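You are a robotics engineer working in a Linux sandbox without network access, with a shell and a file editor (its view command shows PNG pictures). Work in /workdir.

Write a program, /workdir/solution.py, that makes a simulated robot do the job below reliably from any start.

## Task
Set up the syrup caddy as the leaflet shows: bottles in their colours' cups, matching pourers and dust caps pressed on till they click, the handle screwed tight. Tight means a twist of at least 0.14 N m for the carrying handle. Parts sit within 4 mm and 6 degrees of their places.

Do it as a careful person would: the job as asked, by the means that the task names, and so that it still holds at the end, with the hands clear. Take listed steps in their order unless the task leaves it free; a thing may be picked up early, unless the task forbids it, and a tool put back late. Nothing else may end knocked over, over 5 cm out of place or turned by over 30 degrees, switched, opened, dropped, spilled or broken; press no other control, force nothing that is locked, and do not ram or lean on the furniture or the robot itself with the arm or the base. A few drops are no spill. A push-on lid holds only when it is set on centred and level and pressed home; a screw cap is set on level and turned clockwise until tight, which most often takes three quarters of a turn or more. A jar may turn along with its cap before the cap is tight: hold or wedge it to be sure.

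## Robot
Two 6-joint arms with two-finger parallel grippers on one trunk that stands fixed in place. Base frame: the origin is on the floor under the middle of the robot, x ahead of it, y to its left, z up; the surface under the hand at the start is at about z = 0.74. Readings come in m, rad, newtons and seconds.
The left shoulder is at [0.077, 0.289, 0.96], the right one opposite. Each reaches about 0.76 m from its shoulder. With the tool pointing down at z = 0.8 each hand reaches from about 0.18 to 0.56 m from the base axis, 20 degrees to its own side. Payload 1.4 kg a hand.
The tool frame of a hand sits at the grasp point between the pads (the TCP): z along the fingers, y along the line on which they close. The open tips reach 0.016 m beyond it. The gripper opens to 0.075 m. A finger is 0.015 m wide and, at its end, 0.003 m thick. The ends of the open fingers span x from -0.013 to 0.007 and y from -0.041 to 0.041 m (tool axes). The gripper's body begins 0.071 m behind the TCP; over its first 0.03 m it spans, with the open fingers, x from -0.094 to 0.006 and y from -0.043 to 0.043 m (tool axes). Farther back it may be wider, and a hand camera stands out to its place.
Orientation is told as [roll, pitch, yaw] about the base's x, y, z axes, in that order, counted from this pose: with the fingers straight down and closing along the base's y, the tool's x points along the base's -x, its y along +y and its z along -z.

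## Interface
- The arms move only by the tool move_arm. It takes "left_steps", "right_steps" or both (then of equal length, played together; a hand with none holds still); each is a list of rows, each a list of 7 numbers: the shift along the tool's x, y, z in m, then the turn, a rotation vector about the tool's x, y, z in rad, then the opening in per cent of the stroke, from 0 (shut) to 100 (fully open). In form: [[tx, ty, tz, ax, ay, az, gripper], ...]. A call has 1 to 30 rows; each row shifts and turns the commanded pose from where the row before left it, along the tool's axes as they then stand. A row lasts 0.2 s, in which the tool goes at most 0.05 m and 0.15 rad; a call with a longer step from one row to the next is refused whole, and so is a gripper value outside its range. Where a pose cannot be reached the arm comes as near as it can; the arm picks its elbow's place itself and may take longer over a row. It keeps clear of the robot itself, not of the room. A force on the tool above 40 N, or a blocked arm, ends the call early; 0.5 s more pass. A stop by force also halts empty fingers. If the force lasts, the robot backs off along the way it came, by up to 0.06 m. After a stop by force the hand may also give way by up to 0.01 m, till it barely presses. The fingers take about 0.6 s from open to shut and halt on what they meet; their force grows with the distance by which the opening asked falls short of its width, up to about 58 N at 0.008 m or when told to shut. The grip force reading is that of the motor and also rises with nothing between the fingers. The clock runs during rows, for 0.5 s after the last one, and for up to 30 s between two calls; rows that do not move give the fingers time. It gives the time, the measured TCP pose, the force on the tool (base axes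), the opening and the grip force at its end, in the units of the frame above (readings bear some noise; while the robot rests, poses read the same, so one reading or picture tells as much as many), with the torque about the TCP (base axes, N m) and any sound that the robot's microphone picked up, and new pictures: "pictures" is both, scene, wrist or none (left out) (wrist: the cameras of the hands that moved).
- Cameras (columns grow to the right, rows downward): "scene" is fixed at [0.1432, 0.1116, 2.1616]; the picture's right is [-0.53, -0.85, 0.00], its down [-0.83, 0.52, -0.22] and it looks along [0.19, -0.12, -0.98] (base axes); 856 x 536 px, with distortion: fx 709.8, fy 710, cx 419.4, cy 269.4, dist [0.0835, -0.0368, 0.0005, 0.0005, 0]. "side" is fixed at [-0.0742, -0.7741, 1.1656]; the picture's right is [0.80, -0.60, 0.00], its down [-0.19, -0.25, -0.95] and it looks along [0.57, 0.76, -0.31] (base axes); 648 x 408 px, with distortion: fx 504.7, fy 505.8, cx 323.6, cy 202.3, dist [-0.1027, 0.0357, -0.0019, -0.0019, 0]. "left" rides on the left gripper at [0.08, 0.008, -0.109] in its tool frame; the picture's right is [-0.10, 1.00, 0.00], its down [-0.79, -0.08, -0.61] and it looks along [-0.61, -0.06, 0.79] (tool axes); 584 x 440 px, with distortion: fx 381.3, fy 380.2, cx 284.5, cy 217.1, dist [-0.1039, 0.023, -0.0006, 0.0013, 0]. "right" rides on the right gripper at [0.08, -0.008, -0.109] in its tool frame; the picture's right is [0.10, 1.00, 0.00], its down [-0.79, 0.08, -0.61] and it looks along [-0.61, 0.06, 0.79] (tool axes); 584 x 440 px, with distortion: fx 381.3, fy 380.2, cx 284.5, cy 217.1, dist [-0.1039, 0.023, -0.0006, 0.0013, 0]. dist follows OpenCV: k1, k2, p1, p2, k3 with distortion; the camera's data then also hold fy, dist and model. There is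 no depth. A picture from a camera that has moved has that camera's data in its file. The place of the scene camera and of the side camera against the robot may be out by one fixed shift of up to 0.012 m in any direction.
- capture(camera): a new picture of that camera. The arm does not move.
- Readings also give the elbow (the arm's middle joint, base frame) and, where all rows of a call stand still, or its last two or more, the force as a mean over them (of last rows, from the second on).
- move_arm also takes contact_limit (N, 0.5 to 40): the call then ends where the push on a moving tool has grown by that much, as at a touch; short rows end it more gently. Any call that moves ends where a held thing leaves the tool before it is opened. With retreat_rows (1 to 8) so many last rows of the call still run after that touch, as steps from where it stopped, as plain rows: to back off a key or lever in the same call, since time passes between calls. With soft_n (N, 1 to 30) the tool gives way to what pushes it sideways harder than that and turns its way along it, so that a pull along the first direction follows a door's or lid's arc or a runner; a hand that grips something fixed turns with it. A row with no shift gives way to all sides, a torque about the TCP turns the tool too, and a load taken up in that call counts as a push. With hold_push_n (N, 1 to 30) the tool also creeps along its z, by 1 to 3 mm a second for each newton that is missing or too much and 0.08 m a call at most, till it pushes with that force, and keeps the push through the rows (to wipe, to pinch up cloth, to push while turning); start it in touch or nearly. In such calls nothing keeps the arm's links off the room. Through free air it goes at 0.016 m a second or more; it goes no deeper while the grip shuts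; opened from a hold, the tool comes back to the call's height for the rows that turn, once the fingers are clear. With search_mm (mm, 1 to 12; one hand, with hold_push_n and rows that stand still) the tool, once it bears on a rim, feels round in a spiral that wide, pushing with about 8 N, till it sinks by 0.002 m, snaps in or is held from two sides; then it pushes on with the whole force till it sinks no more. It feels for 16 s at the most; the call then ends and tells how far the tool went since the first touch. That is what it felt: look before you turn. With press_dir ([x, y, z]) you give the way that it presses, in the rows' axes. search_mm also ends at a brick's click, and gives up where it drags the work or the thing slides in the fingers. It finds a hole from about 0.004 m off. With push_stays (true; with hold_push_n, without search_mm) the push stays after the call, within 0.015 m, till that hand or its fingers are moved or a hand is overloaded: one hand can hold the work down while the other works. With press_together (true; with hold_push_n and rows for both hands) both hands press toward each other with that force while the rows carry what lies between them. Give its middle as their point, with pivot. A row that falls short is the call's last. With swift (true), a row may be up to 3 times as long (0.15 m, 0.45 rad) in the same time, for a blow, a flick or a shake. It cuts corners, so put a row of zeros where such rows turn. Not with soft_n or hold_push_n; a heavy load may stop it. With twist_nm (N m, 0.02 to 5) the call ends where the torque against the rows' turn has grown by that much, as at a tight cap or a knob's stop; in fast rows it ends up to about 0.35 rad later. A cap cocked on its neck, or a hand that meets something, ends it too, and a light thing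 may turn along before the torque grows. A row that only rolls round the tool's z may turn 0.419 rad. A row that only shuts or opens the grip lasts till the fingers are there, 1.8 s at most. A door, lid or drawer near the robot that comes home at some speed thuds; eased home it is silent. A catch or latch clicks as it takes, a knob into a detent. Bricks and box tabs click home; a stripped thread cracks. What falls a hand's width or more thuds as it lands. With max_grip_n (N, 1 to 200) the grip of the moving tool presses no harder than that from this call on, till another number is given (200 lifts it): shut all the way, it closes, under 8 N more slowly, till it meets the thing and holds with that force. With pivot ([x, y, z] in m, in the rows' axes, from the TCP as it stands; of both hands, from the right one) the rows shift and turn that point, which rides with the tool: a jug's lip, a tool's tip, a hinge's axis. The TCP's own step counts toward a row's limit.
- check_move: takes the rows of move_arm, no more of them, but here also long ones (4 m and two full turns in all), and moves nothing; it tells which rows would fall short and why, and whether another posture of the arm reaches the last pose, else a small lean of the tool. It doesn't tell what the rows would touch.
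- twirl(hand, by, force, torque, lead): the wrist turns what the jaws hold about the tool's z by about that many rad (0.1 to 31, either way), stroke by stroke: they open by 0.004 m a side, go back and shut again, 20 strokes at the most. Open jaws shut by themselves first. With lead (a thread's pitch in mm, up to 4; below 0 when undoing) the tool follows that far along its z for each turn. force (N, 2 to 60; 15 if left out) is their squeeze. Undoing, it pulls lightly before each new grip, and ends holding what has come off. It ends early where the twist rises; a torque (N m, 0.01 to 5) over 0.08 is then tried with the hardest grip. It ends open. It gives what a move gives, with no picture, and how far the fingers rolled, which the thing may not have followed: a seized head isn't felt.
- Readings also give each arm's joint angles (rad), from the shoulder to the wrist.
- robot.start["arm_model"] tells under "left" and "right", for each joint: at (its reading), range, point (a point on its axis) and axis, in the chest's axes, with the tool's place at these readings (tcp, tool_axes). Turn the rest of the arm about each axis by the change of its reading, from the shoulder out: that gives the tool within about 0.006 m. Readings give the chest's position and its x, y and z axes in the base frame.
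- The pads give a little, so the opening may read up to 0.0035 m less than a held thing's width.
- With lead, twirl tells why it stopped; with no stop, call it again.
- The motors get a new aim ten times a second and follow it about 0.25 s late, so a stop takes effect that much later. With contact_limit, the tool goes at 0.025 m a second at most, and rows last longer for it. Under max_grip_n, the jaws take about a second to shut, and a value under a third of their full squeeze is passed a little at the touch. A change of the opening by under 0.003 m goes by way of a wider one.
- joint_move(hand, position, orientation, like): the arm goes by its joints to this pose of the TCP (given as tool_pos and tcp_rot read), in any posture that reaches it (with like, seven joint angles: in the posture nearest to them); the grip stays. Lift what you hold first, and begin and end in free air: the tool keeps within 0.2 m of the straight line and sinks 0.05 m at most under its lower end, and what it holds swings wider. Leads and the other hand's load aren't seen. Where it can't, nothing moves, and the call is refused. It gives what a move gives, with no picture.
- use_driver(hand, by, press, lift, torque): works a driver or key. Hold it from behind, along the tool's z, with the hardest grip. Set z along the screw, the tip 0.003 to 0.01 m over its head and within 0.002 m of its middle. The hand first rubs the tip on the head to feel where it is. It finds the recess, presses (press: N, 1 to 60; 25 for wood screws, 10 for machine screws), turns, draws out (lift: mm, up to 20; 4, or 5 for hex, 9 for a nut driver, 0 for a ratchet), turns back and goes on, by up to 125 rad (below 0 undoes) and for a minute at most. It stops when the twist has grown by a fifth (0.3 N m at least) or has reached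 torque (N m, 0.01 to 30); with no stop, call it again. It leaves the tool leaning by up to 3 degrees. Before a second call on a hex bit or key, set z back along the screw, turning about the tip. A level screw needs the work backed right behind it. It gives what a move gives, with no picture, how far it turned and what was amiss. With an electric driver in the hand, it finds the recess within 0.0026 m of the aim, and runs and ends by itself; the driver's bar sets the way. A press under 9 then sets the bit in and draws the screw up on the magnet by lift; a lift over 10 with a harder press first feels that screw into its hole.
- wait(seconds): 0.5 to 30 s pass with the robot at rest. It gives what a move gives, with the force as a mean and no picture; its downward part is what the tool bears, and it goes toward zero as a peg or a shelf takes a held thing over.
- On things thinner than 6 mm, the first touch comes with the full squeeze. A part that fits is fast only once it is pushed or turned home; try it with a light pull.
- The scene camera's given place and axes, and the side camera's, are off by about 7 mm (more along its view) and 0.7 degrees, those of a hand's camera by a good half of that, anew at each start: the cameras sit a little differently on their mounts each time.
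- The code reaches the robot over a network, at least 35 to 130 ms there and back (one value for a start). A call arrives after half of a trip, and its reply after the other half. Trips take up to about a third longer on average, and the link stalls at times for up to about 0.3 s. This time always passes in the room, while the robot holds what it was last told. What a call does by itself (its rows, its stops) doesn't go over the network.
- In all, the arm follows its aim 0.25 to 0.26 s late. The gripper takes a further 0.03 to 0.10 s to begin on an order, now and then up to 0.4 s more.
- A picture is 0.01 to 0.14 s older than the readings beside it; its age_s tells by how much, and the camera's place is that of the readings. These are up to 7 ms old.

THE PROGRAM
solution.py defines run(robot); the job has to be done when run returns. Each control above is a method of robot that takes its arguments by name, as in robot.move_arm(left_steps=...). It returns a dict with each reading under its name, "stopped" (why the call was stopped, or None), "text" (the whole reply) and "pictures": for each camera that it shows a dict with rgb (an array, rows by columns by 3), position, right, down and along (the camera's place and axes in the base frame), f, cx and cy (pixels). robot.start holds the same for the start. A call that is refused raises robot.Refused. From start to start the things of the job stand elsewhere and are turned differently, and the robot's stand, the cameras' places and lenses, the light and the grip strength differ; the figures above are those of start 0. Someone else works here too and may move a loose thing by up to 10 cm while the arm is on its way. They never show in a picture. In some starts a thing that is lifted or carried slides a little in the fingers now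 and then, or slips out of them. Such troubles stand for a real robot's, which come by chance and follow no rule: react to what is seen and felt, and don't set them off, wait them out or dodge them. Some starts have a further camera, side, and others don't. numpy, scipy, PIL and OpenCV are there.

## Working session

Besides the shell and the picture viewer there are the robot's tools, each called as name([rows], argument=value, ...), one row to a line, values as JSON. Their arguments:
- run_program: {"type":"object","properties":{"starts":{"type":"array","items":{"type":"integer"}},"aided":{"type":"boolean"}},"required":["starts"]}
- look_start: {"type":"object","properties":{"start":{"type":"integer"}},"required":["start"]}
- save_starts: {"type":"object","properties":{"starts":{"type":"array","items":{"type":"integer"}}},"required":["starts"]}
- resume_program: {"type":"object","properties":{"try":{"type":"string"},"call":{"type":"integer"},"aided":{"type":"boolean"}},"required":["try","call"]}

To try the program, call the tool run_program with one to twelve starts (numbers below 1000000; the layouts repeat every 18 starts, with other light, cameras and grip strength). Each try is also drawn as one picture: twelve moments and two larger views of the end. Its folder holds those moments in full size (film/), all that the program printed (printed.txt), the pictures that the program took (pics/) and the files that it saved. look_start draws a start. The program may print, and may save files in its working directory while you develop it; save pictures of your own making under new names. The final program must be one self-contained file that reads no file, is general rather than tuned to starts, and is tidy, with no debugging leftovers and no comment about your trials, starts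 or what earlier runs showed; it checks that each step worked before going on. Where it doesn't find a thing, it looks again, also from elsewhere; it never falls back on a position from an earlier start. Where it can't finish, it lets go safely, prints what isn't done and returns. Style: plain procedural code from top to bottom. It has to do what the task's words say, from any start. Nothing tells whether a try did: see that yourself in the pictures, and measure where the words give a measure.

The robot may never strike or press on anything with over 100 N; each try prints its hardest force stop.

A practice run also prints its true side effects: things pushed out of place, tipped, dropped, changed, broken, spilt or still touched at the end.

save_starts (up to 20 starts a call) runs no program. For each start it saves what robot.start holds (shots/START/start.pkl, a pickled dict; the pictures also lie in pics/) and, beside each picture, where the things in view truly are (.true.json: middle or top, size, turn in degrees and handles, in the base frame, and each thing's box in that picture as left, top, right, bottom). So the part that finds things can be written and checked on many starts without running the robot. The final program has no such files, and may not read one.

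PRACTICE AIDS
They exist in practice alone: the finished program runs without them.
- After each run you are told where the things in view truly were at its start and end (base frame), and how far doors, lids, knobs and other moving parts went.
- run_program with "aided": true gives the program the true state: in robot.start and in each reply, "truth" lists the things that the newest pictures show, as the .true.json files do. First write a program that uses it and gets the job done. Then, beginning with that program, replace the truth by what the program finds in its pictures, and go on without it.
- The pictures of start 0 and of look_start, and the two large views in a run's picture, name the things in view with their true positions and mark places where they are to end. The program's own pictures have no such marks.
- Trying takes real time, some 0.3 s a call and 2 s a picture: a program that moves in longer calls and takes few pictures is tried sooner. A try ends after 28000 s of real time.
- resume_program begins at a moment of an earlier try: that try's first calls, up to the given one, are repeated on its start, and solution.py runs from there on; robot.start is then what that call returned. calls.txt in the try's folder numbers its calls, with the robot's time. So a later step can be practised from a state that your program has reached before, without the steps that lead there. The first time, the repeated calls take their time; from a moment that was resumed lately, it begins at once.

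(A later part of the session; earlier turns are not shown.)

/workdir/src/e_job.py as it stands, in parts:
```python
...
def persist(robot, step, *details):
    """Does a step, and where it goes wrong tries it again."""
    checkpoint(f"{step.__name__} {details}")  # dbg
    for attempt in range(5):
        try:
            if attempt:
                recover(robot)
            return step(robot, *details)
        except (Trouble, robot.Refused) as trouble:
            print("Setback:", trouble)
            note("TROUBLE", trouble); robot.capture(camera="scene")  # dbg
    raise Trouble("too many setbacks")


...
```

```bash
cd /workdir && sed -n 1,340p src/d_skills.py
```

```text
# ---------------------------------------------------------------- looking

def take_view(robot, camera):
    """A new picture, taken after the arms have come to rest."""
    take_readings(robot.wait(seconds=0.5))
    return make_view(camera, robot.capture(camera=camera)["pictures"][camera])


def shows(support, name, if_hidden=False):
    """Whether a thing, with all that rides on it, was seen where it should be."""
    shares = [support[rider] for rider in riders(name) if rider in support]
    return np.mean(shares) > 0.2 if shares else if_hidden


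def confirm(view, name):
    """Refines the filter with a view. Tells whether a thing was in sight; if so, it must be near its place."""
    for doubt in (4, 12, 0):
        support = match(view)
        vs_truth(name)  # dbg
        if shows(support, name, if_hidden=True):
            return shows(support, name)
        loosen(lineage(name)[-1], spread_of(doubt, 0, 0, doubt / 2), frame(place_of(name)))
    raise Trouble(f"the {name} is not where it was")


def look(robot, camera, name):
    return confirm(take_view(robot, camera), name)


def lookout(hand, place, yaw, lean, back, height):
    """A pose from which a hand's camera sees a place on the table."""
    return drawn_in(hand, tool_pose(place - back * heading(yaw) + height * UP, yaw, lean))


def overviews(robot):
    """Views over the table: from above with the arms out of the way, then from one hand after the other."""
    for hand in HANDS:
        park(robot, hand)
    yield take_view(robot, "scene")
    for hand, side in HANDS.items():
        for yaw in (0, -35 * DEG * side):
            travel(robot, hand, tool_pose([0.28, 0.27 * side, 1.0], yaw, 15 * DEG))
            yield take_view(robot, hand)
        yield take_view(robot, "scene")
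        park(robot, hand)


def survey(robot):
    """Finds all that stands on the table, wherever it is now."""
    missing = [name for name in ["caddy", "rack"] + [colour + " bottle" for colour in COLOURS]
               if name not in NODE or NODE[name]["parent"] is None and not NODE[name].get("fallen")]
    for view in overviews(robot):
        found = [name for name in missing if find(view, name)]
        support = match(view)
        missing = [name for name in missing if name not in found or not shows(support, name, if_hidden=True)]
        if not missing:
            return
    raise Trouble("can't find the " + " and the ".join(missing))


def inspect(robot, hand, name, place):
    """Looks at a place from several sides. Tells whether two looks in a row showed a fallen part."""
    points, seen = hull(hand, STROKE), 0
    add_node(name, None, on_floor(place), spread_of(20))
    for swing in (0, 30, -30, 0):
        yaw = bearing_of(hand, place) + swing * DEG * HANDS[hand]
        for height in np.arange(0.06, 0.25, 0.02):
            pose = lookout(hand, place, yaw, 15 * DEG, 0.75 * height - 0.03, height)
            if reachable(hand, pose) and clearance(carry(pose, points), obstacles(hand)) > 25 * MM:
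                travel(robot, hand, pose)
                view = take_view(robot, hand)
                if not seen:
                    find_resting(view, name, place)
                seen = seen + 1 if match(view).get(name, 0) > 0.45 else 0
                vs_truth(name)  # dbg
                break
        if seen == 2:
            return True
    return False


def find_fallen(robot, name):
    """Finds where and how a part that slipped out has come to rest."""
    fell = pose_of(name)
    places = patches(next(overviews(robot)), name, fell[:3, 3])
    places = [place for place in places if np.linalg.norm(place - fell[:3, 3]) < 0.3]
    note("patches", np.round(places[:4], 3).tolist(), "fell", fell[:3, 3].round(3))  # dbg
    if not any(inspect(robot, hand_for(name), name, place) for place in places[:1] + [fell[:3, 3]] + places[1:3]):
        add_node(name, None, fell, spread_of(20))
        raise Trouble(f"can't find the {name}")


def calibrate(robot, hand):
    """Finds how far an arm's readings are off and how its camera sits."""
    park(robot, "left")
    caddy, views = place_of("caddy"), [make_view(hand, robot.start["pictures"][hand]), take_view(robot, hand)]
    for swing, lean, back, height in ((15, 15, 0.13, 0.17), (-20, 25, 0.12, 0.16)):
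        yaw = bearing_of(hand, caddy) + swing * DEG * HANDS[hand]
        travel(robot, hand, lookout(hand, caddy, yaw, lean * DEG, back, height))
        views.append(take_view(robot, hand))
        confirm(views[-1], "caddy")
    match_fingertips(views, hand)


# ---------------------------------------------------------------- taking

# The point between the pads at which parts are held, in tool axes.
PAD = np.array([3, 0, 11]) * MM
# How each part is gripped: the pads' height on it, the openings that hold it and that clear it (mm), the force (N).
GRIPS = {"cup": (11, (48, 57), 75, 30), "bottle": (58, (38, 47), 64, 200), "pourer": (39, (3, 27), 32, 200),
         "cap": (11, (10, 19), 34, 200), "handle": (188, (28, 37), 54, 200)}


def hand_for(name):
    return "left" if NODE[name]["kind"] == "bottle" else "right"


def grip_point(name, pose):
    return carry(pose, GRIPS[NODE[name]["kind"]][0] * MM * UP)


def grip_pose(name, pose, yaw, lean):
    return tool_pose(grip_point(name, pose), yaw, lean) @ frame(-PAD)


def best_yaw(hand, name, lean, pose, rise, parent):
    """How good the best way is to hold a part with this lean at a pose on some parent, and its yaw.

    Room around the hand counts most, then a free view of the part and a straight wrist.
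    """
    points, around = hull(hand, GRIPS[NODE[name]["kind"]][2] * MM), obstacles(hand, [name] + lineage(parent))
    best, line_of_sight = (-np.inf, None), np.linspace(NODE[hand + " camera"]["pose"][:3, 3], PAD, 15)
    for swing in sorted(np.arange(-60, 61, 6) * DEG, key=abs):
        yaw = bearing_of(hand, pose[:3, 3]) + swing
        tool, cost = grip_pose(name, pose, yaw, lean), 6 * MM * abs(swing)
        if best[0] >= ROOM - cost:
            break
        if reachable(hand, tool) and reachable(hand, raised(tool, rise)):
            cost += np.clip(3 * MM - 0.3 * clearance(carry(tool, line_of_sight), around), 0, 6 * MM)
            best = max(best, (min(clearance(carry(tool, points), around), ROOM) - cost, yaw), key=lambda pair: pair[0])
    return best


def choose_lean(hand, name, stops):
    """How good the best lean is for all (pose, rise, parent) stops of a part, that lean and the first yaw."""
    best = (-np.inf, None, None)
    for lean in np.arange(30 if name == "handle" else 20, 51, 5) * DEG:
        cost = 12 * MM * (lean - 20 * DEG)
        if best[0] < ROOM - cost:
            scores, yaws = zip(*[best_yaw(hand, name, lean, *stop) for stop in stops])
            best = max(best, (min(scores) - cost, lean, yaws[0]), key=lambda choice: choice[0])
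    note("lean", name, None if best[1] is None else (round(best[1] / DEG), round(best[2] / DEG), round(best[0] * 1e3)))  # dbg
    return best


def choose_grip(hand, name, stops):
    """The yaw and the lean to grip a part with."""
    score, lean, yaw = choose_lean(hand, name, stops)
    if score < -6 * MM:
        raise Trouble(f"there is no room to grip the {name}")
    return yaw, lean


def centre_in_fingers(hand, name):
    """Tells the filter that the part's axis runs midway between the pads."""
    point, across = grip_point(name, pose_of(name)), pose_of(hand)[:3, 1]
    rates = np.r_[across, np.cross(point, across)] @ (motion_of(name) - motion_of(hand))
    tell([rates], [across @ (place_of(hand) - point)], 0.5 * MM)


def grips(hand, name):
    least, most = GRIPS[NODE[name]["kind"]][1]
    return least < ARM[hand]["opening"] / MM < most


def close_on(robot, hand, name, yaw, lean):
    settle(robot, hand, grip_pose(name, pose_of(name), yaw, lean), PAD, 1 * MM)
    set_grip(robot, hand, 0, GRIPS[NODE[name]["kind"]][3])
    note("gripped", name, ARM[hand]["opening"], (gap(grip_pose(name, pose_of(name), yaw, lean), pose_of(hand)) * 1e3).round(1))  # dbg
    if not grips(hand, name):
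        raise Trouble(f"the fingers missed the {name}")


def seize(robot, hand, name, yaw, lean):
    """Goes to a part in stages, making sure after each that it is still there, and grips it."""
    def short_of_it(back, up):
        return short_of(hand, grip_pose(name, pose_of(name), yaw, lean), back, up)

    def check(leeway):
        before = grip_point(name, inverse(pose_of(hand)) @ pose_of(name))
        shown = look(robot, hand, name)
        note("jump", name, round(leeway * 1e3), round(np.linalg.norm(grip_point(name, inverse(pose_of(hand)) @ pose_of(name)) - before) * 1e3, 1))  # dbg
        if np.linalg.norm(grip_point(name, inverse(pose_of(hand)) @ pose_of(name)) - before) > leeway:
            raise Trouble(f"the {name} has been moved")
        return shown

    ARM[hand]["grip"] = GRIPS[NODE[name]["kind"]][2] * MM
    travel(robot, hand, short_of_it(50, 30))
    loosen(lineage(name)[-1], spread_of(3), frame(place_of(name)))
    seen = [check(25 * MM)]
    for stage in ([(50, 30), (20, 21)], [(20, 21), (0, 15), (0, 2)]):
        move(robot, hand, [short_of_it(*stop) for stop in stage], 5 * MM, contact_limit=20)
        seen.append(check(10 * MM))
    if not any(seen):
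        raise Trouble(f"the {name} is hidden from the hand's camera")
    close_on(robot, hand, name, yaw, lean)


def lift(robot, hand, name, height):
    """Raises the gripped part straight up, and sees how it sits in the fingers."""
    attach(name, hand)
    start = pose_of(hand)
    for rise in np.linspace(0, height, 2 + int(height / (20 * MM)))[1:]:
        shift(robot, hand, gap(pose_of(hand), raised(start, rise)))
    askew = abs(NODE[name]["pose"][1, 2]) / DEG
    loosen(name, spread_of(1, 0.7, max(2, askew)), frame(grip_point(name, pose_of(name)), pose_of(name)[:3, :3]))
    centre_in_fingers(hand, name)
    sight(robot, hand, name, [hand])


def take(robot, hand, name, *stop):
    """Lifts a standing part off its place, held in a way that suits its next stop."""
    node, height = NODE[name], 95 * MM if name == "handle" else 30 * MM
    grip = choose_grip(hand, name, [(pose_of(name), height + 10 * MM, node["parent"]), stop])
    # A part that is missed twice in a row counts as fallen, so that it is searched for.
    node.update(home=(node["parent"], node["pose"]), fallen=node.get("missed") and name != "handle", missed=True)
    seize(robot, hand, name, *grip)
    node.update(home=(node["parent"], node["pose"]), fallen=False, missed=False)
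    lift(robot, hand, name, height)


def sight(robot, hand, name, cameras, empty=None):
    """Sees how a part sits in the fingers now. Gives the best support that each thing had."""
    if not grips(hand, name):
        raise Trouble(f"the {name} slipped out of the fingers")
    loosen(name, np.array([0.7 * MM, 0, 0.7 * MM, 0, 1 * DEG, 0]), pose_of(hand) @ frame(PAD))
    support = {}
    for camera in cameras:
        view = take_view(robot, camera)
        if camera == hand:
            find_slide(view, name)
        for seen, share in match(view).items():
            support[seen] = max(share, support.get(seen, 0))
        if name == "handle" and match_rod(view, None if camera == hand else empty):
            support[name] = 1
    vs_truth(name)  # dbg
    note("   in hand", (carry(inverse(pose_of(hand)), grip_point(name, pose_of(name))) * 1e3).round(1), round(np.arctan2(NODE[name]["pose"][0, 2], -NODE[name]["pose"][2, 2]) / DEG, 1))  # dbg
    if not shows(support, name) or np.linalg.norm(grip_point(name, NODE[name]["pose"]) - PAD) > 20 * MM:
        raise Trouble(f"the {name} has shifted in the fingers")
    return support


def sight_over_caddy(robot, hand, name, cameras, empty=None):
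    if not shows(sight(robot, hand, name, cameras, empty), "caddy"):
        raise Trouble("the caddy is not where it was")


# ---------------------------------------------------------------- setting in

# Each part's seat: what it sits on, its height there and how far above that they first meet (mm), the push (N).
SEATS = {"bottle": ("cup", 0, 22, 4), "pourer": ("bottle", 102.2, 20, 14), "cap": ("pourer", 51.4, 19, 14),
         "handle": ("caddy", 24.1, 11.5, 4)}


def base_of(name):
    return f"{NODE[name]['colour']} {SEATS[NODE[name]['kind']][0]}".strip()


def seat_of(name):
    return pose_of(base_of(name)) @ frame(SEATS[NODE[name]["kind"]][1] * MM * UP)


def off_seat(name):
    """A part's pose as seen from its seat."""
    return inverse(seat_of(name)) @ pose_of(name)


def holding_pose(hand, name, target, yaw):
    """The tool's pose that puts the held part at a target, with the fingers pointing along a yaw."""
    part, tool = pose_of(name), pose_of(hand)
    axes = turn(np.cross(part[:3, 2], target[:3, 2])) @ tool[:3, :3]
    axes = turn(target[:3, 2] * (yaw + np.pi / 2 - np.arctan2(axes[1, 1], axes[0, 1]))) @ axes
    return frame(target[:3, 3], axes) @ frame(-NODE[name]["pose"][:3, 3])


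def yaw_for(hand, name, *stop):
    """The best yaw to bring a held part down at a stop."""
    lean = np.arctan2(-NODE[name]["pose"][0, 2], -NODE[name]["pose"][2, 2])
    score, yaw = best_yaw(hand, name, lean, *stop)
    if score < -6 * MM:
        raise Trouble(f"there is no room to set the {name} down")
    return yaw


def give(hand, point, force):
    """How far the command must lie from the tool for a point of it to push with a force."""
    moves = forward(hand, ARM[hand]["joints"])[1]
    return moves @ (moves.T @ np.r_[force, np.cross(point - place_of(hand), force)] / JOINT_STIFFNESS)


def lower(robot, hand, name, seat, yaw, most):
    """Lowers the held part along a seat's axis till it clicks or bears with some force. Tells whether it clicked.

    Far above the seat it pushes only lightly, since there it can only have met a rim.
    """
    arm, axis, tip = ARM[hand], seat[:3, 2], frame(NODE[name]["pose"][:3, 3])
    free, push = [arm["force"] @ axis], 0
    for _ in range(100 if name == "handle" else 45):
        height = carry(inverse(seat), place_of(name))[2]
        if push > (most if height < 7 * MM else min(most, 6)) or height < -7 * MM:
            break
        miss = gap(pose_of(hand) @ tip, holding_pose(hand, name, seat @ frame(height * UP), yaw) @ tip)
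        if push > 2.5:
            text = shift(robot, hand, 0.4 * miss + give(hand, place_of(name), -2 * axis))
        else:
            down = (2.5 if height > 7 * MM and name != "handle" else 1.2) * MM * axis
            text = shift(robot, hand, 0.5 * miss - np.r_[down, 0, 0, 0], place_of(name))
        push = arm["force"] @ axis - np.median(free)
        if push < 2.5 and height > 4 * MM:
            free.append(arm["force"] @ axis)
        note("  lower", (carry(inverse(seat), place_of(name)) * 1e3).round(1), "tilt %.1f push %.1f" % (tilt(pose_of(name)) / DEG, push), "F", arm["force"].round(1), "lag", (gap(arm["read"], arm["aim"]) * 1e3).round(1), arm["opening"])  # dbg
        if "snap" in text:
            return True
    return False


def over_seat(hand, name, height, yaw):
    """The tool's pose that holds a part at some height above where it first meets its seat."""
    return holding_pose(hand, name, raised(seat_of(name), SEATS[NODE[name]["kind"]][2] * MM + height), yaw)


def set_in(robot, hand, name, yaw, cameras, empty=None):
    """Lines the held part up over its seat by sight and lowers it. Tells whether it clicked."""
    sight_over_caddy(robot, hand, name, cameras, empty)
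    shift(robot, hand, gap(pose_of(hand), over_seat(hand, name, (8 if name == "handle" else 6) * MM, yaw)))
    sight_over_caddy(robot, hand, name, cameras, empty)
    settle(robot, hand, over_seat(hand, name, 3 * MM, yaw), NODE[name]["pose"][:3, 3], 0.7 * MM)
    return lower(robot, hand, name, seat_of(name), yaw, SEATS[NODE[name]["kind"]][3])
```

```bash
cd /workdir && sed -n 340,650p src/d_skills.py
```

```text
    return lower(robot, hand, name, seat_of(name), yaw, SEATS[NODE[name]["kind"]][3])


def back_off(robot, hand):
    move(robot, hand, [short_of(hand, pose_of(hand), *stop) for stop in ((0, 15), (40, 30))])


def let_go(robot, hand, name, parent):
    """Takes the push off a part and opens the fingers."""
    shift(robot, hand, give(hand, place_of(name), 0.8 * ARM[hand]["force"] * UP))
    attach(name, parent)
    set_grip(robot, hand, GRIPS[NODE[name]["kind"]][2] * MM)
    loosen(name, spread_of(1, 1, 1.5))


def put_down(robot, hand, name, parent, pose):
    """Sets the held part down at a pose on the table or on another thing."""
    rise = 95 * MM if name == "handle" else 25 * MM
    yaw = yaw_for(hand, name, pose_of(parent) @ pose, rise + 5 * MM, parent)
    travel(robot, hand, holding_pose(hand, name, raised(pose_of(parent) @ pose, rise), yaw))
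    match(take_view(robot, hand))
    lower(robot, hand, name, pose_of(parent) @ pose, yaw, 4)
    let_go(robot, hand, name, parent)
    back_off(robot, hand)
    look(robot, hand, name)


def watch(robot, yaw, lean, back, height):
    """Holds the left hand's camera beside the caddy, as a second eye for the right hand."""
    goal = lookout("left", place_of("caddy"), yaw, lean, back, height)
    if len(between(pose_of("left"), goal, 12 * MM)) > 1:
        ARM["left"]["grip"] = STROKE
        travel(robot, "left", goal)


def fit(robot, name):
    """Sets a bottle in its cup, or presses a pourer or a dust cap on."""
    kind, base = NODE[name]["kind"], base_of(name)
    hand, cameras = hand_for(name), ["left"] if kind == "bottle" else ["right", "left"]
    depth = SEATS[kind][2] * MM
    if name not in riders(hand) and tilt(pose_of(name)) > 45 * DEG:
        take_lying(robot, hand, name)
    if hand == "right":
        watch(robot, -55 * DEG, 30 * DEG, 0.19, 0.15)
    if name not in riders(hand):
        take(robot, hand, name, seat_of(name), depth + 25 * MM, base)
    yaw = yaw_for(hand, name, seat_of(name), depth + 20 * MM, base)
    travel(robot, hand, over_seat(hand, name, 16 * MM, yaw))
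    for _ in range(3):
        clicked = set_in(robot, hand, name, yaw, cameras)
        if clicked or kind == "bottle" and off_seat(name)[2, 3] < 6 * MM:
            break
        move(robot, hand, [raised(pose_of(hand), depth + 12 * MM - off_seat(name)[2, 3])], 5 * MM)
    else:
        raise Trouble(f"the {name} won't go home")
    let_go(robot, hand, name, base)
    back_off(robot, hand)
    seen = [shows(match(take_view(robot, camera)), name) for camera in cameras]
    vs_truth(name)  # dbg
    note("RESULT", name, seen, (off_seat(name)[:3, 3] * 1e3).round(1), round(tilt(off_seat(name)) / DEG, 1))  # dbg
    if not any(seen) or np.linalg.norm(off_seat(name)[:3, 3]) > 4 * MM or tilt(off_seat(name)) > 6 * DEG:
        raise Trouble(f"the {name} doesn't sit right")
    finish(name)


def finish(name):
    """Notes a part as done. A bottle has some play in its cup; the other parts have none."""
    play = off_seat(name)[:3, 3] * [1, 1, 0] if NODE[name]["kind"] == "bottle" else np.zeros(3)
    pose = frame(play + SEATS[NODE[name]["kind"]][1] * MM * UP)
    add_node(name, base_of(name), pose, spread_of(0.6 if play.any() else 0.2, 0.3, 0.2))
    NODE[name]["done"] = True


def is_done(name):
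    return name in NODE and "done" in NODE[name]


# ---------------------------------------------------------------- taking a part that lies on its side

def has_room(hand, name, pose, yaw, lean):
    """Whether a part at a pose can be gripped and lifted in this way."""
    tool, points = grip_pose(name, pose, yaw, lean), hull(hand, GRIPS[NODE[name]["kind"]][2] * MM)
    return (reachable(hand, tool) and reachable(hand, raised(tool, 70 * MM))
            and clearance(carry(tool, points), obstacles(hand, [name])) > -2 * MM)


def righting_grip(pose):
    """The yaw and the lean that hold a lying part at the slant at which it can be set upright."""
    return np.arctan2(pose[1, 2], pose[0, 2]), 60 * DEG - tilt(pose)


def lay_out(robot, hand, name):
    """Moves and turns a lying part till there is room for the righting grip."""
    pose, along = pose_of(name), righting_grip(pose_of(name))[0]
    point, around = grip_point(name, pose), obstacles(hand, [name])
    spots = [point - (floor_under(point)[1] - TABLE) * UP]
    spots += [np.array([x, y * HANDS[hand], spots[0][2]]) for y in (0.18, 0.26, 0.34) for x in (0.33, 0.37)]
    for spot in spots:
        for angle in sorted(np.arange(-90, 91, 15) * DEG, key=abs):
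            laid = frame(spot, turn(angle * UP)) @ frame(-point) @ pose
            yaw, lean = righting_grip(laid)
            if (all(has_room(hand, name, laid, yaw + play * DEG, lean) for play in (-12, 12))
                    and clearance(carry(raised(laid, 10 * MM), skin(name)), around) > 5 * MM):
                for yaw, lean in [(along + half, lean * DEG) for lean in (10, 25, -10) for half in (0, np.pi)]:
                    if has_room(hand, name, pose, yaw, lean) and has_room(hand, name, laid, yaw + angle, lean):
                        note("lay out", spot.round(3), round(angle / DEG), round(yaw / DEG), round(lean / DEG))  # dbg
                        seize(robot, hand, name, yaw, lean)
                        goal = frame(spot, turn(angle * UP)) @ frame(-point) @ pose_of(hand)
                        lift(robot, hand, name, 30 * MM)
                        travel(robot, hand, raised(goal, 30 * MM))
                        move(robot, hand, [goal], 5 * MM)
                        settle(robot, hand, goal, PAD, 1 * MM)
                        let_go(robot, hand, name, None)
                        back_off(robot, hand)
                        return look(robot, hand, name)
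    raise Trouble(f"there is no room to grip the {name} where it lies")


def take_lying(robot, hand, name):
    """Picks up a lying part and turns the hand back to its usual pose. A bottle is then stood on the table."""
    if not has_room(hand, name, pose_of(name), *righting_grip(pose_of(name))):
        lay_out(robot, hand, name)
    seize(robot, hand, name, *righting_grip(pose_of(name)))
    lift(robot, hand, name, 50 * MM)
    park(robot, hand)
    if hand == "left":
        put_down(robot, hand, name, *NODE[name]["home"])


# ---------------------------------------------------------------- bringing the caddy within both arms' reach

def distance_to_line(place, start, end):
    way = end - start
    return np.linalg.norm(start + way * np.clip((place - start) @ way / max(way @ way, 1e-9), 0, 1) - place)


def loose_bottles():
    return [name for name in things() if NODE[name]["kind"] == "bottle" and NODE[name]["parent"] is None]


def work_spot():
    """The place nearest to the middle of both arms' reach to which the caddy can slide past the rack."""
    middle = np.r_[np.mean([arm["points"][0, :2] for arm in ARM.values()], 0) + [0.345, 0], TABLE]
    rim, rack = np.array(circle(CADDY_RADIUS, 48, 20 * MM * UP)), [("rack", inverse(pose_of("rack")))]
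    wanted = min(15 * MM, clearance(place_of("caddy") + rim, rack) - 2 * MM)
    spots = [middle + [x, y, 0] for x in np.arange(-0.02, 0.1, 0.01) for y in np.arange(-0.1, 0.14, 0.01)]
    for spot in sorted(spots, key=lambda spot: np.linalg.norm(spot - middle)):
        if all(clearance(place + rim, rack) >= wanted for place in np.linspace(place_of("caddy"), spot, 12)):
            return spot
    raise Trouble("the rack is in the caddy's way")


def free_place(name, spot):
    """A pose on the table for a bottle, clear of the others and of the caddy's way to a spot."""
    shoulder = ARM["left"]["points"][0] * [1, 1, 0] + TABLE * UP
    places = [shoulder + reach * heading(angle * DEG)
              for reach in (0.33, 0.37, 0.41, 0.45) for angle in range(-24, 25, 4)]
    places = [place for place in places if distance_to_line(place, place_of("caddy"), spot) > CADDY_RADIUS + 70 * MM
              and all(np.linalg.norm(place - place_of(other)) > 90 * MM for other in loose_bottles() if other != name)]
    if not places:
        raise Trouble(f"there is no free place for the {name}")
    return frame(min(places, key=lambda place: np.linalg.norm(place - place_of(name))))


def bring_caddy(robot):
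    """Slides the caddy to the work spot by its leading cup."""
    spot = work_spot()
    for name in riders("left") + loose_bottles():
        room = min(CADDY_RADIUS + 37 * MM, np.linalg.norm(place_of(name) - place_of("caddy")) - 2 * MM)
        if not riders("left") and distance_to_line(place_of(name), place_of("caddy"), spot) < room:
            park(robot, "right")
            take(robot, "left", name, free_place(name, spot), 30 * MM, None)
        if riders("left"):
            put_down(robot, "left", name, None, free_place(name, spot))
    park(robot, "left")
    if np.linalg.norm(spot - place_of("caddy")) > 15 * MM:
        cup = max((colour + " cup" for colour in COLOURS), key=lambda name: place_of(name) @ (spot - place_of("caddy")))
        seize(robot, "right", cup, *choose_grip("right", cup, [(pose_of(cup), 20 * MM, "caddy")]))
        start = place_of("right")
        move(robot, "right", [frame(spot - place_of("caddy")) @ pose_of("right")], 8 * MM)
        command(robot, "right", [ARM["right"]["read"]])
        NODE["caddy"]["pose"] = frame((place_of("right") - start) * [1, 1, 0]) @ pose_of("caddy")
        set_grip(robot, "right", STROKE)
        move(robot, "right", [short_of("right", pose_of("right"), *stop) for stop in ((0, 30), (30, 60))])
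        survey(robot)
        note("caddy off spot", ((place_of("caddy") - spot) * 1e3).round(1))  # dbg
        if np.linalg.norm(spot - place_of("caddy")) > 20 * MM:
            raise Trouble("the caddy did not come along")
    park(robot, "right")


def fit_next_bottle(robot):
    """Fits the bottle in hand, or else, of those that there is room to fit, the one with the farthest cup."""
    def merit(name):
        stops = [(pose_of(name), 40 * MM, None), (seat_of(name), 47 * MM, base_of(name))]
        return (min(6 * MM, choose_lean("left", name, stops)[0]),
                np.linalg.norm(place_of(base_of(name)) - ARM["left"]["points"][0]))

    waiting = [colour + " bottle" for colour in COLOURS if not is_done(colour + " bottle")]
    fit(robot, max(riders("left") or waiting, key=merit))


# ---------------------------------------------------------------- the handle

# How far a stroke swings the hand to either side of the arm's direction.
SWING = 48 * DEG


def insert_handle(robot):
    """Sets the handle's stud into the nut, watched by the left camera through a gap between two bottles."""
    name, hand, caddy = "handle", "right", place_of("caddy")
    depth, bearing = SEATS[name][2] * MM, bearing_of(hand, caddy)
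    gaps = [np.arctan2(*(place_of(colour + " cup") - caddy)[1::-1]) for colour in COLOURS]
    watch(robot, min(gaps, key=lambda yaw: abs(yaw + 55 * DEG)), 25 * DEG, 0.17, 0.10)
    empty = take_view(robot, "left")
    match(empty)
    if name not in riders(hand):
        take(robot, hand, name, seat_of(name), 100 * MM, "caddy")
    travel(robot, hand, over_seat(hand, name, 30 * MM, bearing))
    sight_over_caddy(robot, hand, name, [hand, "left"], empty)
    yaws = [bearing] + [yaw for yaw in bearing + np.linspace(0, SWING, 7)
                        if reachable(hand, over_seat(hand, name, 40 * MM, yaw))]
    move(robot, hand, [over_seat(hand, name, 18 * MM, yaw) for yaw in yaws])
    for _ in range(4):
        set_in(robot, hand, name, yaws[-1], [hand, "left"], empty)
        note("RESULT stud", (off_seat(name)[:3, 3] * 1e3).round(1))  # dbg
        if 0 < off_seat(name)[2, 3] < depth - 3.5 * MM:
            return
        move(robot, hand, [raised(pose_of(hand), depth + 14 * MM - off_seat(name)[2, 3])], 5 * MM)
    raise Trouble("the handle's stud won't go into the nut")


def twist(robot, torques):
    """Turns the held handle clockwise for one stroke, upright and pushed down lightly. Tells whether it is tight.

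    Tight is a torque well above those read so far, which are kept in a list.
    """
    name, hand, arm = "handle", "right", ARM["right"]
    yaw = np.arctan2(-pose_of(hand)[0, 1], pose_of(hand)[1, 1])
    upright = raised(seat_of(name), off_seat(name)[2, 3])
    goals = [holding_pose(hand, name, raised(upright, -PITCH * angle / (2 * np.pi)), yaw - angle)
             for angle in np.arange(0, yaw - bearing_of(hand, place_of(name)) + SWING + 4 * DEG, 8 * DEG)]
    bias = gap(aim_for(hand, goals[0]), arm["aim"])
    for goal in goals[1:]:
        if not reachable(hand, raised(goal, 5 * MM)):
            break
        bias += give(hand, carry(goal, PAD), (arm["force"] - 2.5 * UP) * [0.15, 0.15, 0.3])
        command(robot, hand, [nudged(aim_for(hand, goal), bias)], 30 * MM)
        note("turn", len(torques) * 8, (carry(inverse(seat_of("handle")), grip_point("handle", pose_of("handle"))) * 1e3 - [0, 0, 188]).round(1), "tilt %.1f" % (tilt(pose_of("handle")) / DEG), arm["force"], arm["torque"], "lag %.0f" % (gap(arm["read"], arm["aim"])[5] * 1e3), arm["opening"])  # dbg
        torques.append(arm["torque"][2])
        if torques[-1] > np.median(torques + [0]) + 0.35:
            unwind = 0.8 * gap(arm["aim"], arm["read"])[5]
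            shift(robot, hand, np.r_[0, 0, 0, unwind * UP], place_of(name))
            return True
    return False


def holds_a_pull(robot, hand, name):
    """Whether the held part resists a light pull rather than coming up with the hand."""
    start = place_of(hand)[2]
    for _ in range(40):
        shift(robot, hand, give(hand, place_of(name), 1.5 * UP))
        note("pull", round((place_of(hand)[2] - start) * 1e3, 1), ARM[hand]["force"])  # dbg
        if ARM[hand]["force"][2] < -8 or place_of(hand)[2] - start > 10 * MM:
            break
    return ARM[hand]["force"][2] < -8


def screw_handle(robot):
    """Sets the handle in and turns it, stroke by stroke, till two strokes in a row find it tight."""
    name, hand, torques, tight = "handle", "right", NODE["handle"].setdefault("torques", []), 0
    if NODE[name]["parent"] != "caddy":
        insert_handle(robot)
        checkpoint("in nut")  # dbg
        park(robot, "left")
        try:
            twist(robot, torques)
        finally:
            if not holds_a_pull(robot, hand, name):
                raise Trouble("the handle's thread has not caught")
            let_go(robot, hand, name, "caddy")
    for _ in range(30):
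        add_node(name, "caddy", frame((SEATS[name][1] + 3) * MM * UP), spread_of(0.1, 2.5, 0.5))
        bearing = bearing_of(hand, place_of("caddy"))
        for lean in np.arange(30, 46, 5) * DEG:
            if reachable(hand, raised(grip_pose(name, pose_of(name), bearing + SWING, lean), 30 * MM)):
                break
        poses = [grip_pose(name, pose_of(name), bearing + swing, lean) for swing in np.linspace(-SWING / 2, SWING, 4)]
        if np.linalg.norm(place_of(hand) - poses[0][:3, 3]) > 25 * MM:
            travel(robot, hand, raised(poses[0] @ frame(-50 * MM * UP), 10 * MM))
        move(robot, hand, poses, 35 * MM)
        loosen("caddy", spread_of(1.5, 0, 0, 1.5))
        look(robot, hand, "caddy")
        note("STROKE", _, round(lean / DEG), round(off_seat(name)[2, 3] * 1e3, 1), round(tilt(pose_of(name)) / DEG, 1))  # dbg
        close_on(robot, hand, name, bearing + SWING, lean)
        attach(name, hand)
        try:
            tight = tight + 1 if twist(robot, torques) else 0
        finally:
            let_go(robot, hand, name, "caddy")
        if tight == 2:
            finish(name)
            return back_off(robot, hand)
    raise Trouble("the handle won't get tight")
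```

```bash
cd /workdir && cat st.py; cat rq.sh; cat build.py; grep -l "not caught" runs/*/printed.txt; grep -l "would meet" runs/*/notes.txt runs/*/calls.txt | head; ls runs/023_start46 | head -50 | tr '\n' ' '; cat exp9.py | head -40
```

```text
exec(open('/workdir/tools.py').read())
import re
out=[]
for d in sorted(sum([glob.glob(f'runs/{r}_start*') for r in sys.argv[1:]],[])):
    L=open(d+'/notes.txt',errors='ignore').read().split('\n')
    b=[i for i,l in enumerate(L) if 'CHECKPOINT in nut' in l]
    if not b: continue
    a=[i for i,l in enumerate(L) if 'CHECKPOINT screw' in l][0];b=b[0]
    set_state(open(f'{d}/cp_{L[b].split()[0]}.bin','rb').read())
    yw=[round(np.degrees(np.arctan2(-pose_of(h)[0,1],pose_of(h)[1,1]))) for h in HANDS]
    out.append((yw,d[5:],[l.split()[-1] for l in L[a:b] if 'in hand' in l],[l.split('stud ')[1] for l in L[a:b] if 'RESULT stud' in l],L[a].split()[0]))
for o in sorted(out): print(*o[0],o[1],' '.join(o[2]),*o[3],'cp',o[4])
for d in runs/$1_start*; do echo -n "${d#runs/}: snaps $(grep -ac "heard: snap" $d/notes.txt) tips $(grep -ac 'tips True' $d/notes.txt) pull $(grep -a ' pull ' $d/notes.txt | tail -2 | tr -d '[]' | awk '{printf "%s/%s ", $3, $NF}') rematch: $(grep -a '   look ' $d/notes.txt | awk '{print $1}' | uniq -d | tr '\n' ' ') slides: $(grep -a '   slide ' $d/notes.txt | awk '$3>3.1{printf "%s:%s ",$1,$3}') stud $(grep -a 'RESULT stud' $d/notes.txt | tr -d '[]' | awk '{printf "%s ",$NF}') tight $(grep -a ' turn ' $d/notes.txt | tail -2 | tr -d '[]' | awk '{printf "%s:%s ",$3,$(NF-3)}') lack $(grep -a ' way ' $d/notes.txt | awk '$4>m{m=$4}END{print m}') room $(grep -a ' lean ' $d/notes.txt | grep -av bottle | tr -d ')' | awk 'BEGIN{m=99}$NF<m{m=$NF}END{print m}') hands $(grep -ac 'in hand' $d/notes.txt) $(grep -a 'thud\|crack'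 $d/notes.txt | cut -c1-40)"; echo; done
import sys,glob,re
src=''.join(open(f).read() for f in sorted(glob.glob('/workdir/src/[a-y]_*.py')))
if sys.argv[1:]==['final']:
    src=''.join(l for l in src.splitlines(True) if not l.rstrip().endswith('# dbg'))
    src=re.sub(r'(?m)^     (persist|for hand)',r'    \1',src)
    src=re.sub(r'\n{4,}','\n\n\n',src)
else:
    src+=open('/workdir/src/z_dev.py').read()+''.join('\n\n'+open(f).read() for f in sys.argv[1:])
compile(src,'solution.py','exec');open('/workdir/solution.py','w').write(src);print(len(src.splitlines()),'lines')
runs/014_start14/printed.txt
runs/017_start32/printed.txt
runs/008_start0/notes.txt
calls.txt cp_0.bin cp_104.bin cp_1175.bin cp_148.bin cp_16.bin cp_190.bin cp_237.bin cp_24.bin cp_278.bin cp_327.bin cp_33.bin cp_36.bin cp_379.bin cp_431.bin cp_482.bin cp_537.bin cp_56.bin cp_587.bin cp_638.bin cp_688.bin cp_740.bin cp_792.bin cp_848.bin film film.png log.pkl notes.txt pics printed.txt solution.py _seize, _yaw_for, _find, _take = seize, yaw_for, find, take
_MV = {"take": set(), "carry": set(), "blind": 0, "rng": None}


def displace(root):
    rng = _MV["rng"]
    for _ in range(200):
        d = rng.uniform(0.03, 0.1) * heading(rng.uniform(0, 7))
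        p = frame(place_of(root) + d, turn(UP * rng.uniform(-0.25, 0.25)) @ pose_of(root)[:3, :3])
        others = [(NODE[n]["kind"], inverse(pose_of(n))) for n in things() if root not in lineage(n)]
        pts = skin(root) if root != "rack" else np.array([[x, y, 0.02] for x in np.linspace(-.16, .16, 12) for y in (-.048, .048)])
        if clearance(carry(raised(p, 0.012), pts), others) > 0.01 and abs(d[0]) < 0.035:
            break
    note("DISPLACE", root, (d * 1e3).round())
    NODE[root]["pose"] = p


def take(robot, hand, name, *stop):
    if name in _MV["take"]:
        _MV["take"].discard(name); displace(lineage(name)[-1])
    _take(robot, hand, name, *stop)
    if name in _MV["carry"]:
        _MV["carry"].discard(name); displace("caddy")


def find(view, name):
    if view["camera"] == "scene camera" and _MV["blind"] > 0:
        _MV["blind"] -= 1
        return False
    r = _find(view, name)
    note("FIND", view["camera"], name, r)
    return r


def experiment(robot):
    rng = _MV["rng"] = np.random.default_rng(int(abs(robot.start["left_tool_pos"][1]) * 1e4))
    begin(robot.start)
    _MV["blind"] = 7
    persist(robot, survey)
    for hand in HANDS: persist(robot, calibrate, hand)
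```

```bash
cd /workdir && python3 st.py 017 018 019 023; grep -n "would meet" runs/*/notes.txt | cut -c1-330 | head -5; df -h /workdir | tail -1; du -sh runs
```

```text
-89 87 019_start16 -30.5 -30.7 -30.7 -30.7 -30.3 -30.5 -30.7 [-1.1 -0.4  5.2] cp 572
-78 87 018_start28 -30.1 -30.8 -31.5 -32.2 -31.9 -32.2 [-1.2  0.9 10.3] [ 0.9 -0.   4. ] cp 752
-78 87 023_start46 -30.0 -30.1 -30.1 -30.0 [-0.4 -0.6  4. ] cp 792
-68 87 017_start28 -30.2 -29.7 -29.9 -30.0 [ 0.1 -0.9  6.5] cp 740
-55 88 017_start35 -35.2 -34.8 -35.6 -35.8 [1.4 0.7 3.7] cp 748
-52 87 018_start44 -35.3 -34.6 -35.0 -35.5 [0.1 0.2 4.8] cp 771
-47 90 017_start31 -30.3 -30.1 -30.4 -30.2 [-1.2 -0.6  6.1] cp 721
-46 89 019_start13 -30.5 -30.5 -30.6 -30.6 -29.7 -29.9 -29.9 [-0.8 -0.4  4.8] cp 570
-43 88 018_start32 -29.8 -29.9 -29.9 -29.9 [-1.4 -0.8  5.2] cp 774
-42 88 017_start32 -30.5 -30.7 -30.0 -30.2 [-0.7  0.2  5. ] cp 724
-38 88 017_start39 -30.3 -30.4 -30.4 -30.7 [0.7 0.6 4.5] cp 709
-37 90 018_start41 -30.0 -30.1 -30.2 -29.8 [-1.1  1.3  5. ] cp 771
-33 88 017_start27 -40.5 -40.8 -40.9 -41.2 [1.5 0.9 4. ] cp 736
-33 89 017_start37 -30.0 -30.1 -29.8 -30.1 [-0.4 -0.7  5.3] cp 737
-32 89 018_start36 -35.3 -35.6 -35.7 -35.4 [1.6 1.7 5. ] cp 761
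-32 89 019_start1 -30.3 -30.9 -30.4 -30.4 -30.3 -31.0 -30.3 [0.9 1.8 4.9] cp 520
-31 88 017_start36 -34.9 -35.6 -34.9 -34.9 [1.2 0.1 4.8] cp 831
-31 88 018_start40 -30.5 -29.9 -30.5 -30.3 [0.  0.8 6. ] cp 759
-30 88 017_start30 -30.2 -30.1 -30.2 -30.3 [-0.3 -0.2  5.3] cp 751
-26 89 017_start33 -30.2 -30.5 -30.8 -30.4 [-0.3  0.2  4.1] cp 736
-23 89 017_start38 -29.9 -30.6 -30.5 -30.8 [ 0.2 -1.   4.8] cp 710
-23 90 023_start56 -29.8 -30.2 -29.9 -30.0 [-0.6 -0.5  4.9] cp 758
-21 89 018_start42 -40.6 -40.6 -42.0 -40.7 [ 1.4 -0.2  2.3] cp 772
-20 88 017_start34 -30.5 -30.5 -31.3 -30.7 [1.4 0.2 3.4] cp 724
-20 88 018_start43 -30.3 -30.3 -30.5 -30.8 [0.2 0.9 5.9] cp 790
runs/008_start0/notes.txt:45:639    !! None ['right hand out of reach, approached as far as the arm can: row 3 (row 3: the arm would meet the other arm; short by 0.001 m and 0.07 rad)']
/dev/vda        252G   13G   70G  15% /
11G	runs
```

```bash
cd /workdir && for r in 014 015 016 017 018 019 020 021 023; do for d in runs/${r}_start*; do echo "${d#runs/}: $(cat $d/printed.txt | cut -c1-90 | tr '\n' '|' | sed 's/Setback: //g' | cut -c1-330)"; done; done | grep -v ": The caddy is set up.|$" | grep -v ": $"; ls -d runs/01[4-9]_start* runs/02[013]_start* | wc -l
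```

```text
014_start13: the left arm stopped: stopped in row 7 (left hand): the held thing left the tool;|something holds the right hand off|something holds the right hand off|the handle is not where it was|the handle is not where it was|the handle is not where it was|Giving up: too many setbacks|Not fitted: handle|
014_start14: something holds the right hand off|the handle's thread has not caught|the handle has shifted in the fingers|the handle is not where it was|The caddy is set up.|
014_start15: the handle is not where it was|the handle is not where it was|the handle is not where it was|the handle is not where it was|the handle is not where it was|Giving up: too many setbacks|Not fitted: handle|
014_start16: something holds the right hand off|something holds the right hand off|something holds the right hand off|something holds the right hand off|something holds the right hand off|Giving up: too many setbacks|the handle is not where it was|Not fitted: handle|
014_start19: the right arm stopped: stopped in row 20 (right hand): the held thing left the to|the purple cap is not where it was|the purple cap is not where it was|the purple cap is not where it was|the purple cap is not where it was|Giving up: too many setbacks|Not fitted: red cap, green cap, yellow cap, purple cap, handle|
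014_start3: something holds the right hand off|something holds the right hand off|something holds the right hand off|something holds the right hand off|something holds the right hand off|Giving up: too many setbacks|the handle is not where it was|Not fitted: handle|
014_start7: something holds the right hand off|the handle is not where it was|The caddy is set up.|
015_start13: the yellow bottle has shifted in the fingers|the yellow bottle has shifted in the fingers|the yellow bottle has shifted in the fingers|the yellow bottle has shifted in the fingers|the yellow bottle has shifted in the fingers|Giving up: too many setbacks|the yellow bottle is not where it was|Not fitted: red bottle, green bottle, 
015_start22: the handle is not where it was|The caddy is set up.|
015_start23: the right hand has no free way|the right hand has no free way|the right hand has no free way|the right hand has no free way|the right hand has no free way|Giving up: too many setbacks|the right hand has no free way|the right hand has no free way|the right hand has no free way|the right hand has no free way|the right hand has no 
015_start3: the right hand has no free way|the right hand has no free way|the right hand has no free way|the right hand has no free way|the right hand has no free way|Giving up: too many setbacks|the right hand has no free way|the right hand has no free way|the right hand has no free way|the right hand has no free way|the right hand has no 
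017_start28: something holds the right hand off|The caddy is set up.|
017_start30: the blue bottle has shifted in the fingers|The caddy is set up.|
017_start32: the handle's thread has not caught|the right arm stopped: stopped in row 25 (right hand): the force on the tool pass|out of the right arm's reach|out of the right arm's reach|out of the right arm's reach|Giving up: too many setbacks|Not fitted: handle|
017_start36: the right arm stopped: stopped in row 13 (right hand): the held thing left the to|the fingers missed the purple pourer|the purple pourer won't go home|The caddy is set up.|
018_start42: the right arm stopped: out of reach|The caddy is set up.|
019_start1: the yellow bottle is not where it was|the caddy is not where it was|the caddy is not where it was|there is no room to set the blue cap down|the handle is not where it was|the caddy is not where it was|
019_start10: the blue bottle is not where it was|the blue bottle is not where it was|the blue bottle is not where it was|the blue bottle is not where it was|the blue bottle is not where it was| File "solution.py", line 1733, in persist|    raise Trouble("too many setbacks")|<run_path>.Trouble: too many setbacks||
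019_start13: the yellow bottle is not where it was|the caddy is not where it was|the red bottle has shifted in the fingers|the caddy is not where it was|the caddy is not where it was|the handle is not where it was|the caddy is not where it was|
019_start16: the red cup is not where it was|the yellow bottle is not where it was|there is no room to set the green bottle down|the blue pourer is not where it was|the caddy is not where it was|the caddy is not where it was|the yellow cap is not where it was|the handle is not where it was|the caddy is not where it was|
019_start4: the yellow bottle is not where it was|the caddy is not where it was|the purple bottle is not where it was|the blue pourer is not where it was|can't find the caddy|can't find the caddy|can't find the caddy|can't find the caddy| File "solution.py", line 1733, in persist|    raise Trouble("too many setbacks")|<run_path>.Trouble: to
019_start7: the red cup is not where it was|the yellow bottle is not where it was|the caddy is not where it was|the blue pourer is not where it was|there is no room to set the yellow pourer down|the caddy is not where it was|the right arm stopped: stopped in row 9 (right hand): the held thing left the too|the caddy is not where it was|the h
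020_start10: the blue bottle has been moved|the purple bottle is not where it was|the caddy is not where it was|the purple pourer is not where it was|there is no room to set the blue pourer down|the caddy is not where it was|the left arm stopped: stopped in row 1 (right hand): the held thing left the tool|can't find the purple cap|can't find
020_start2: there is no room to grip the green bottle|the red bottle is not where it was|the caddy is not where it was|the blue pourer is not where it was|the caddy is not where it was|the caddy is not where it was|the yellow cap is not where it was|the handle is not where it was|the caddy is not where it was|
020_start4: the red cup is not where it was|the yellow bottle is not where it was|the caddy is not where it was|the purple bottle is not where it was|the blue pourer is not where it was|the caddy is not where it was|the caddy is not where it was|the yellow cap is not where it was|the handle has been moved|the caddy is not where it was|
020_start5: the yellow bottle has been moved|the green bottle is not where it was|the caddy is not where it was|the blue pourer is not where it was|the caddy is not where it was|the caddy is not where it was|the purple cap is not where it was|the handle has been moved|the caddy is not where it was|
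020_start7: the yellow bottle has been moved|the caddy is not where it was|the purple bottle has been moved|the blue pourer is not where it was|there is no room to set the yellow pourer down|the caddy is not where it was|the yellow cap has been moved|the handle has been moved|the caddy is not where it was|
021_start46: the handle's stud won't go into the nut|the handle's stud won't go into the nut|The caddy is set up.|
021_start55: the green bottle slipped out of the fingers|the left arm stopped: stopped in row 8 (left hand): the held thing left the tool;|there is no room to grip the green bottle where it lies|there is no room to grip the green bottle where it lies|there is no room to grip the green bottle where it lies|Giving up: too many setbacks|Not fit
021_start56: the red cup is not where it was|the right arm stopped: out of reach|The caddy is set up.|
73
```

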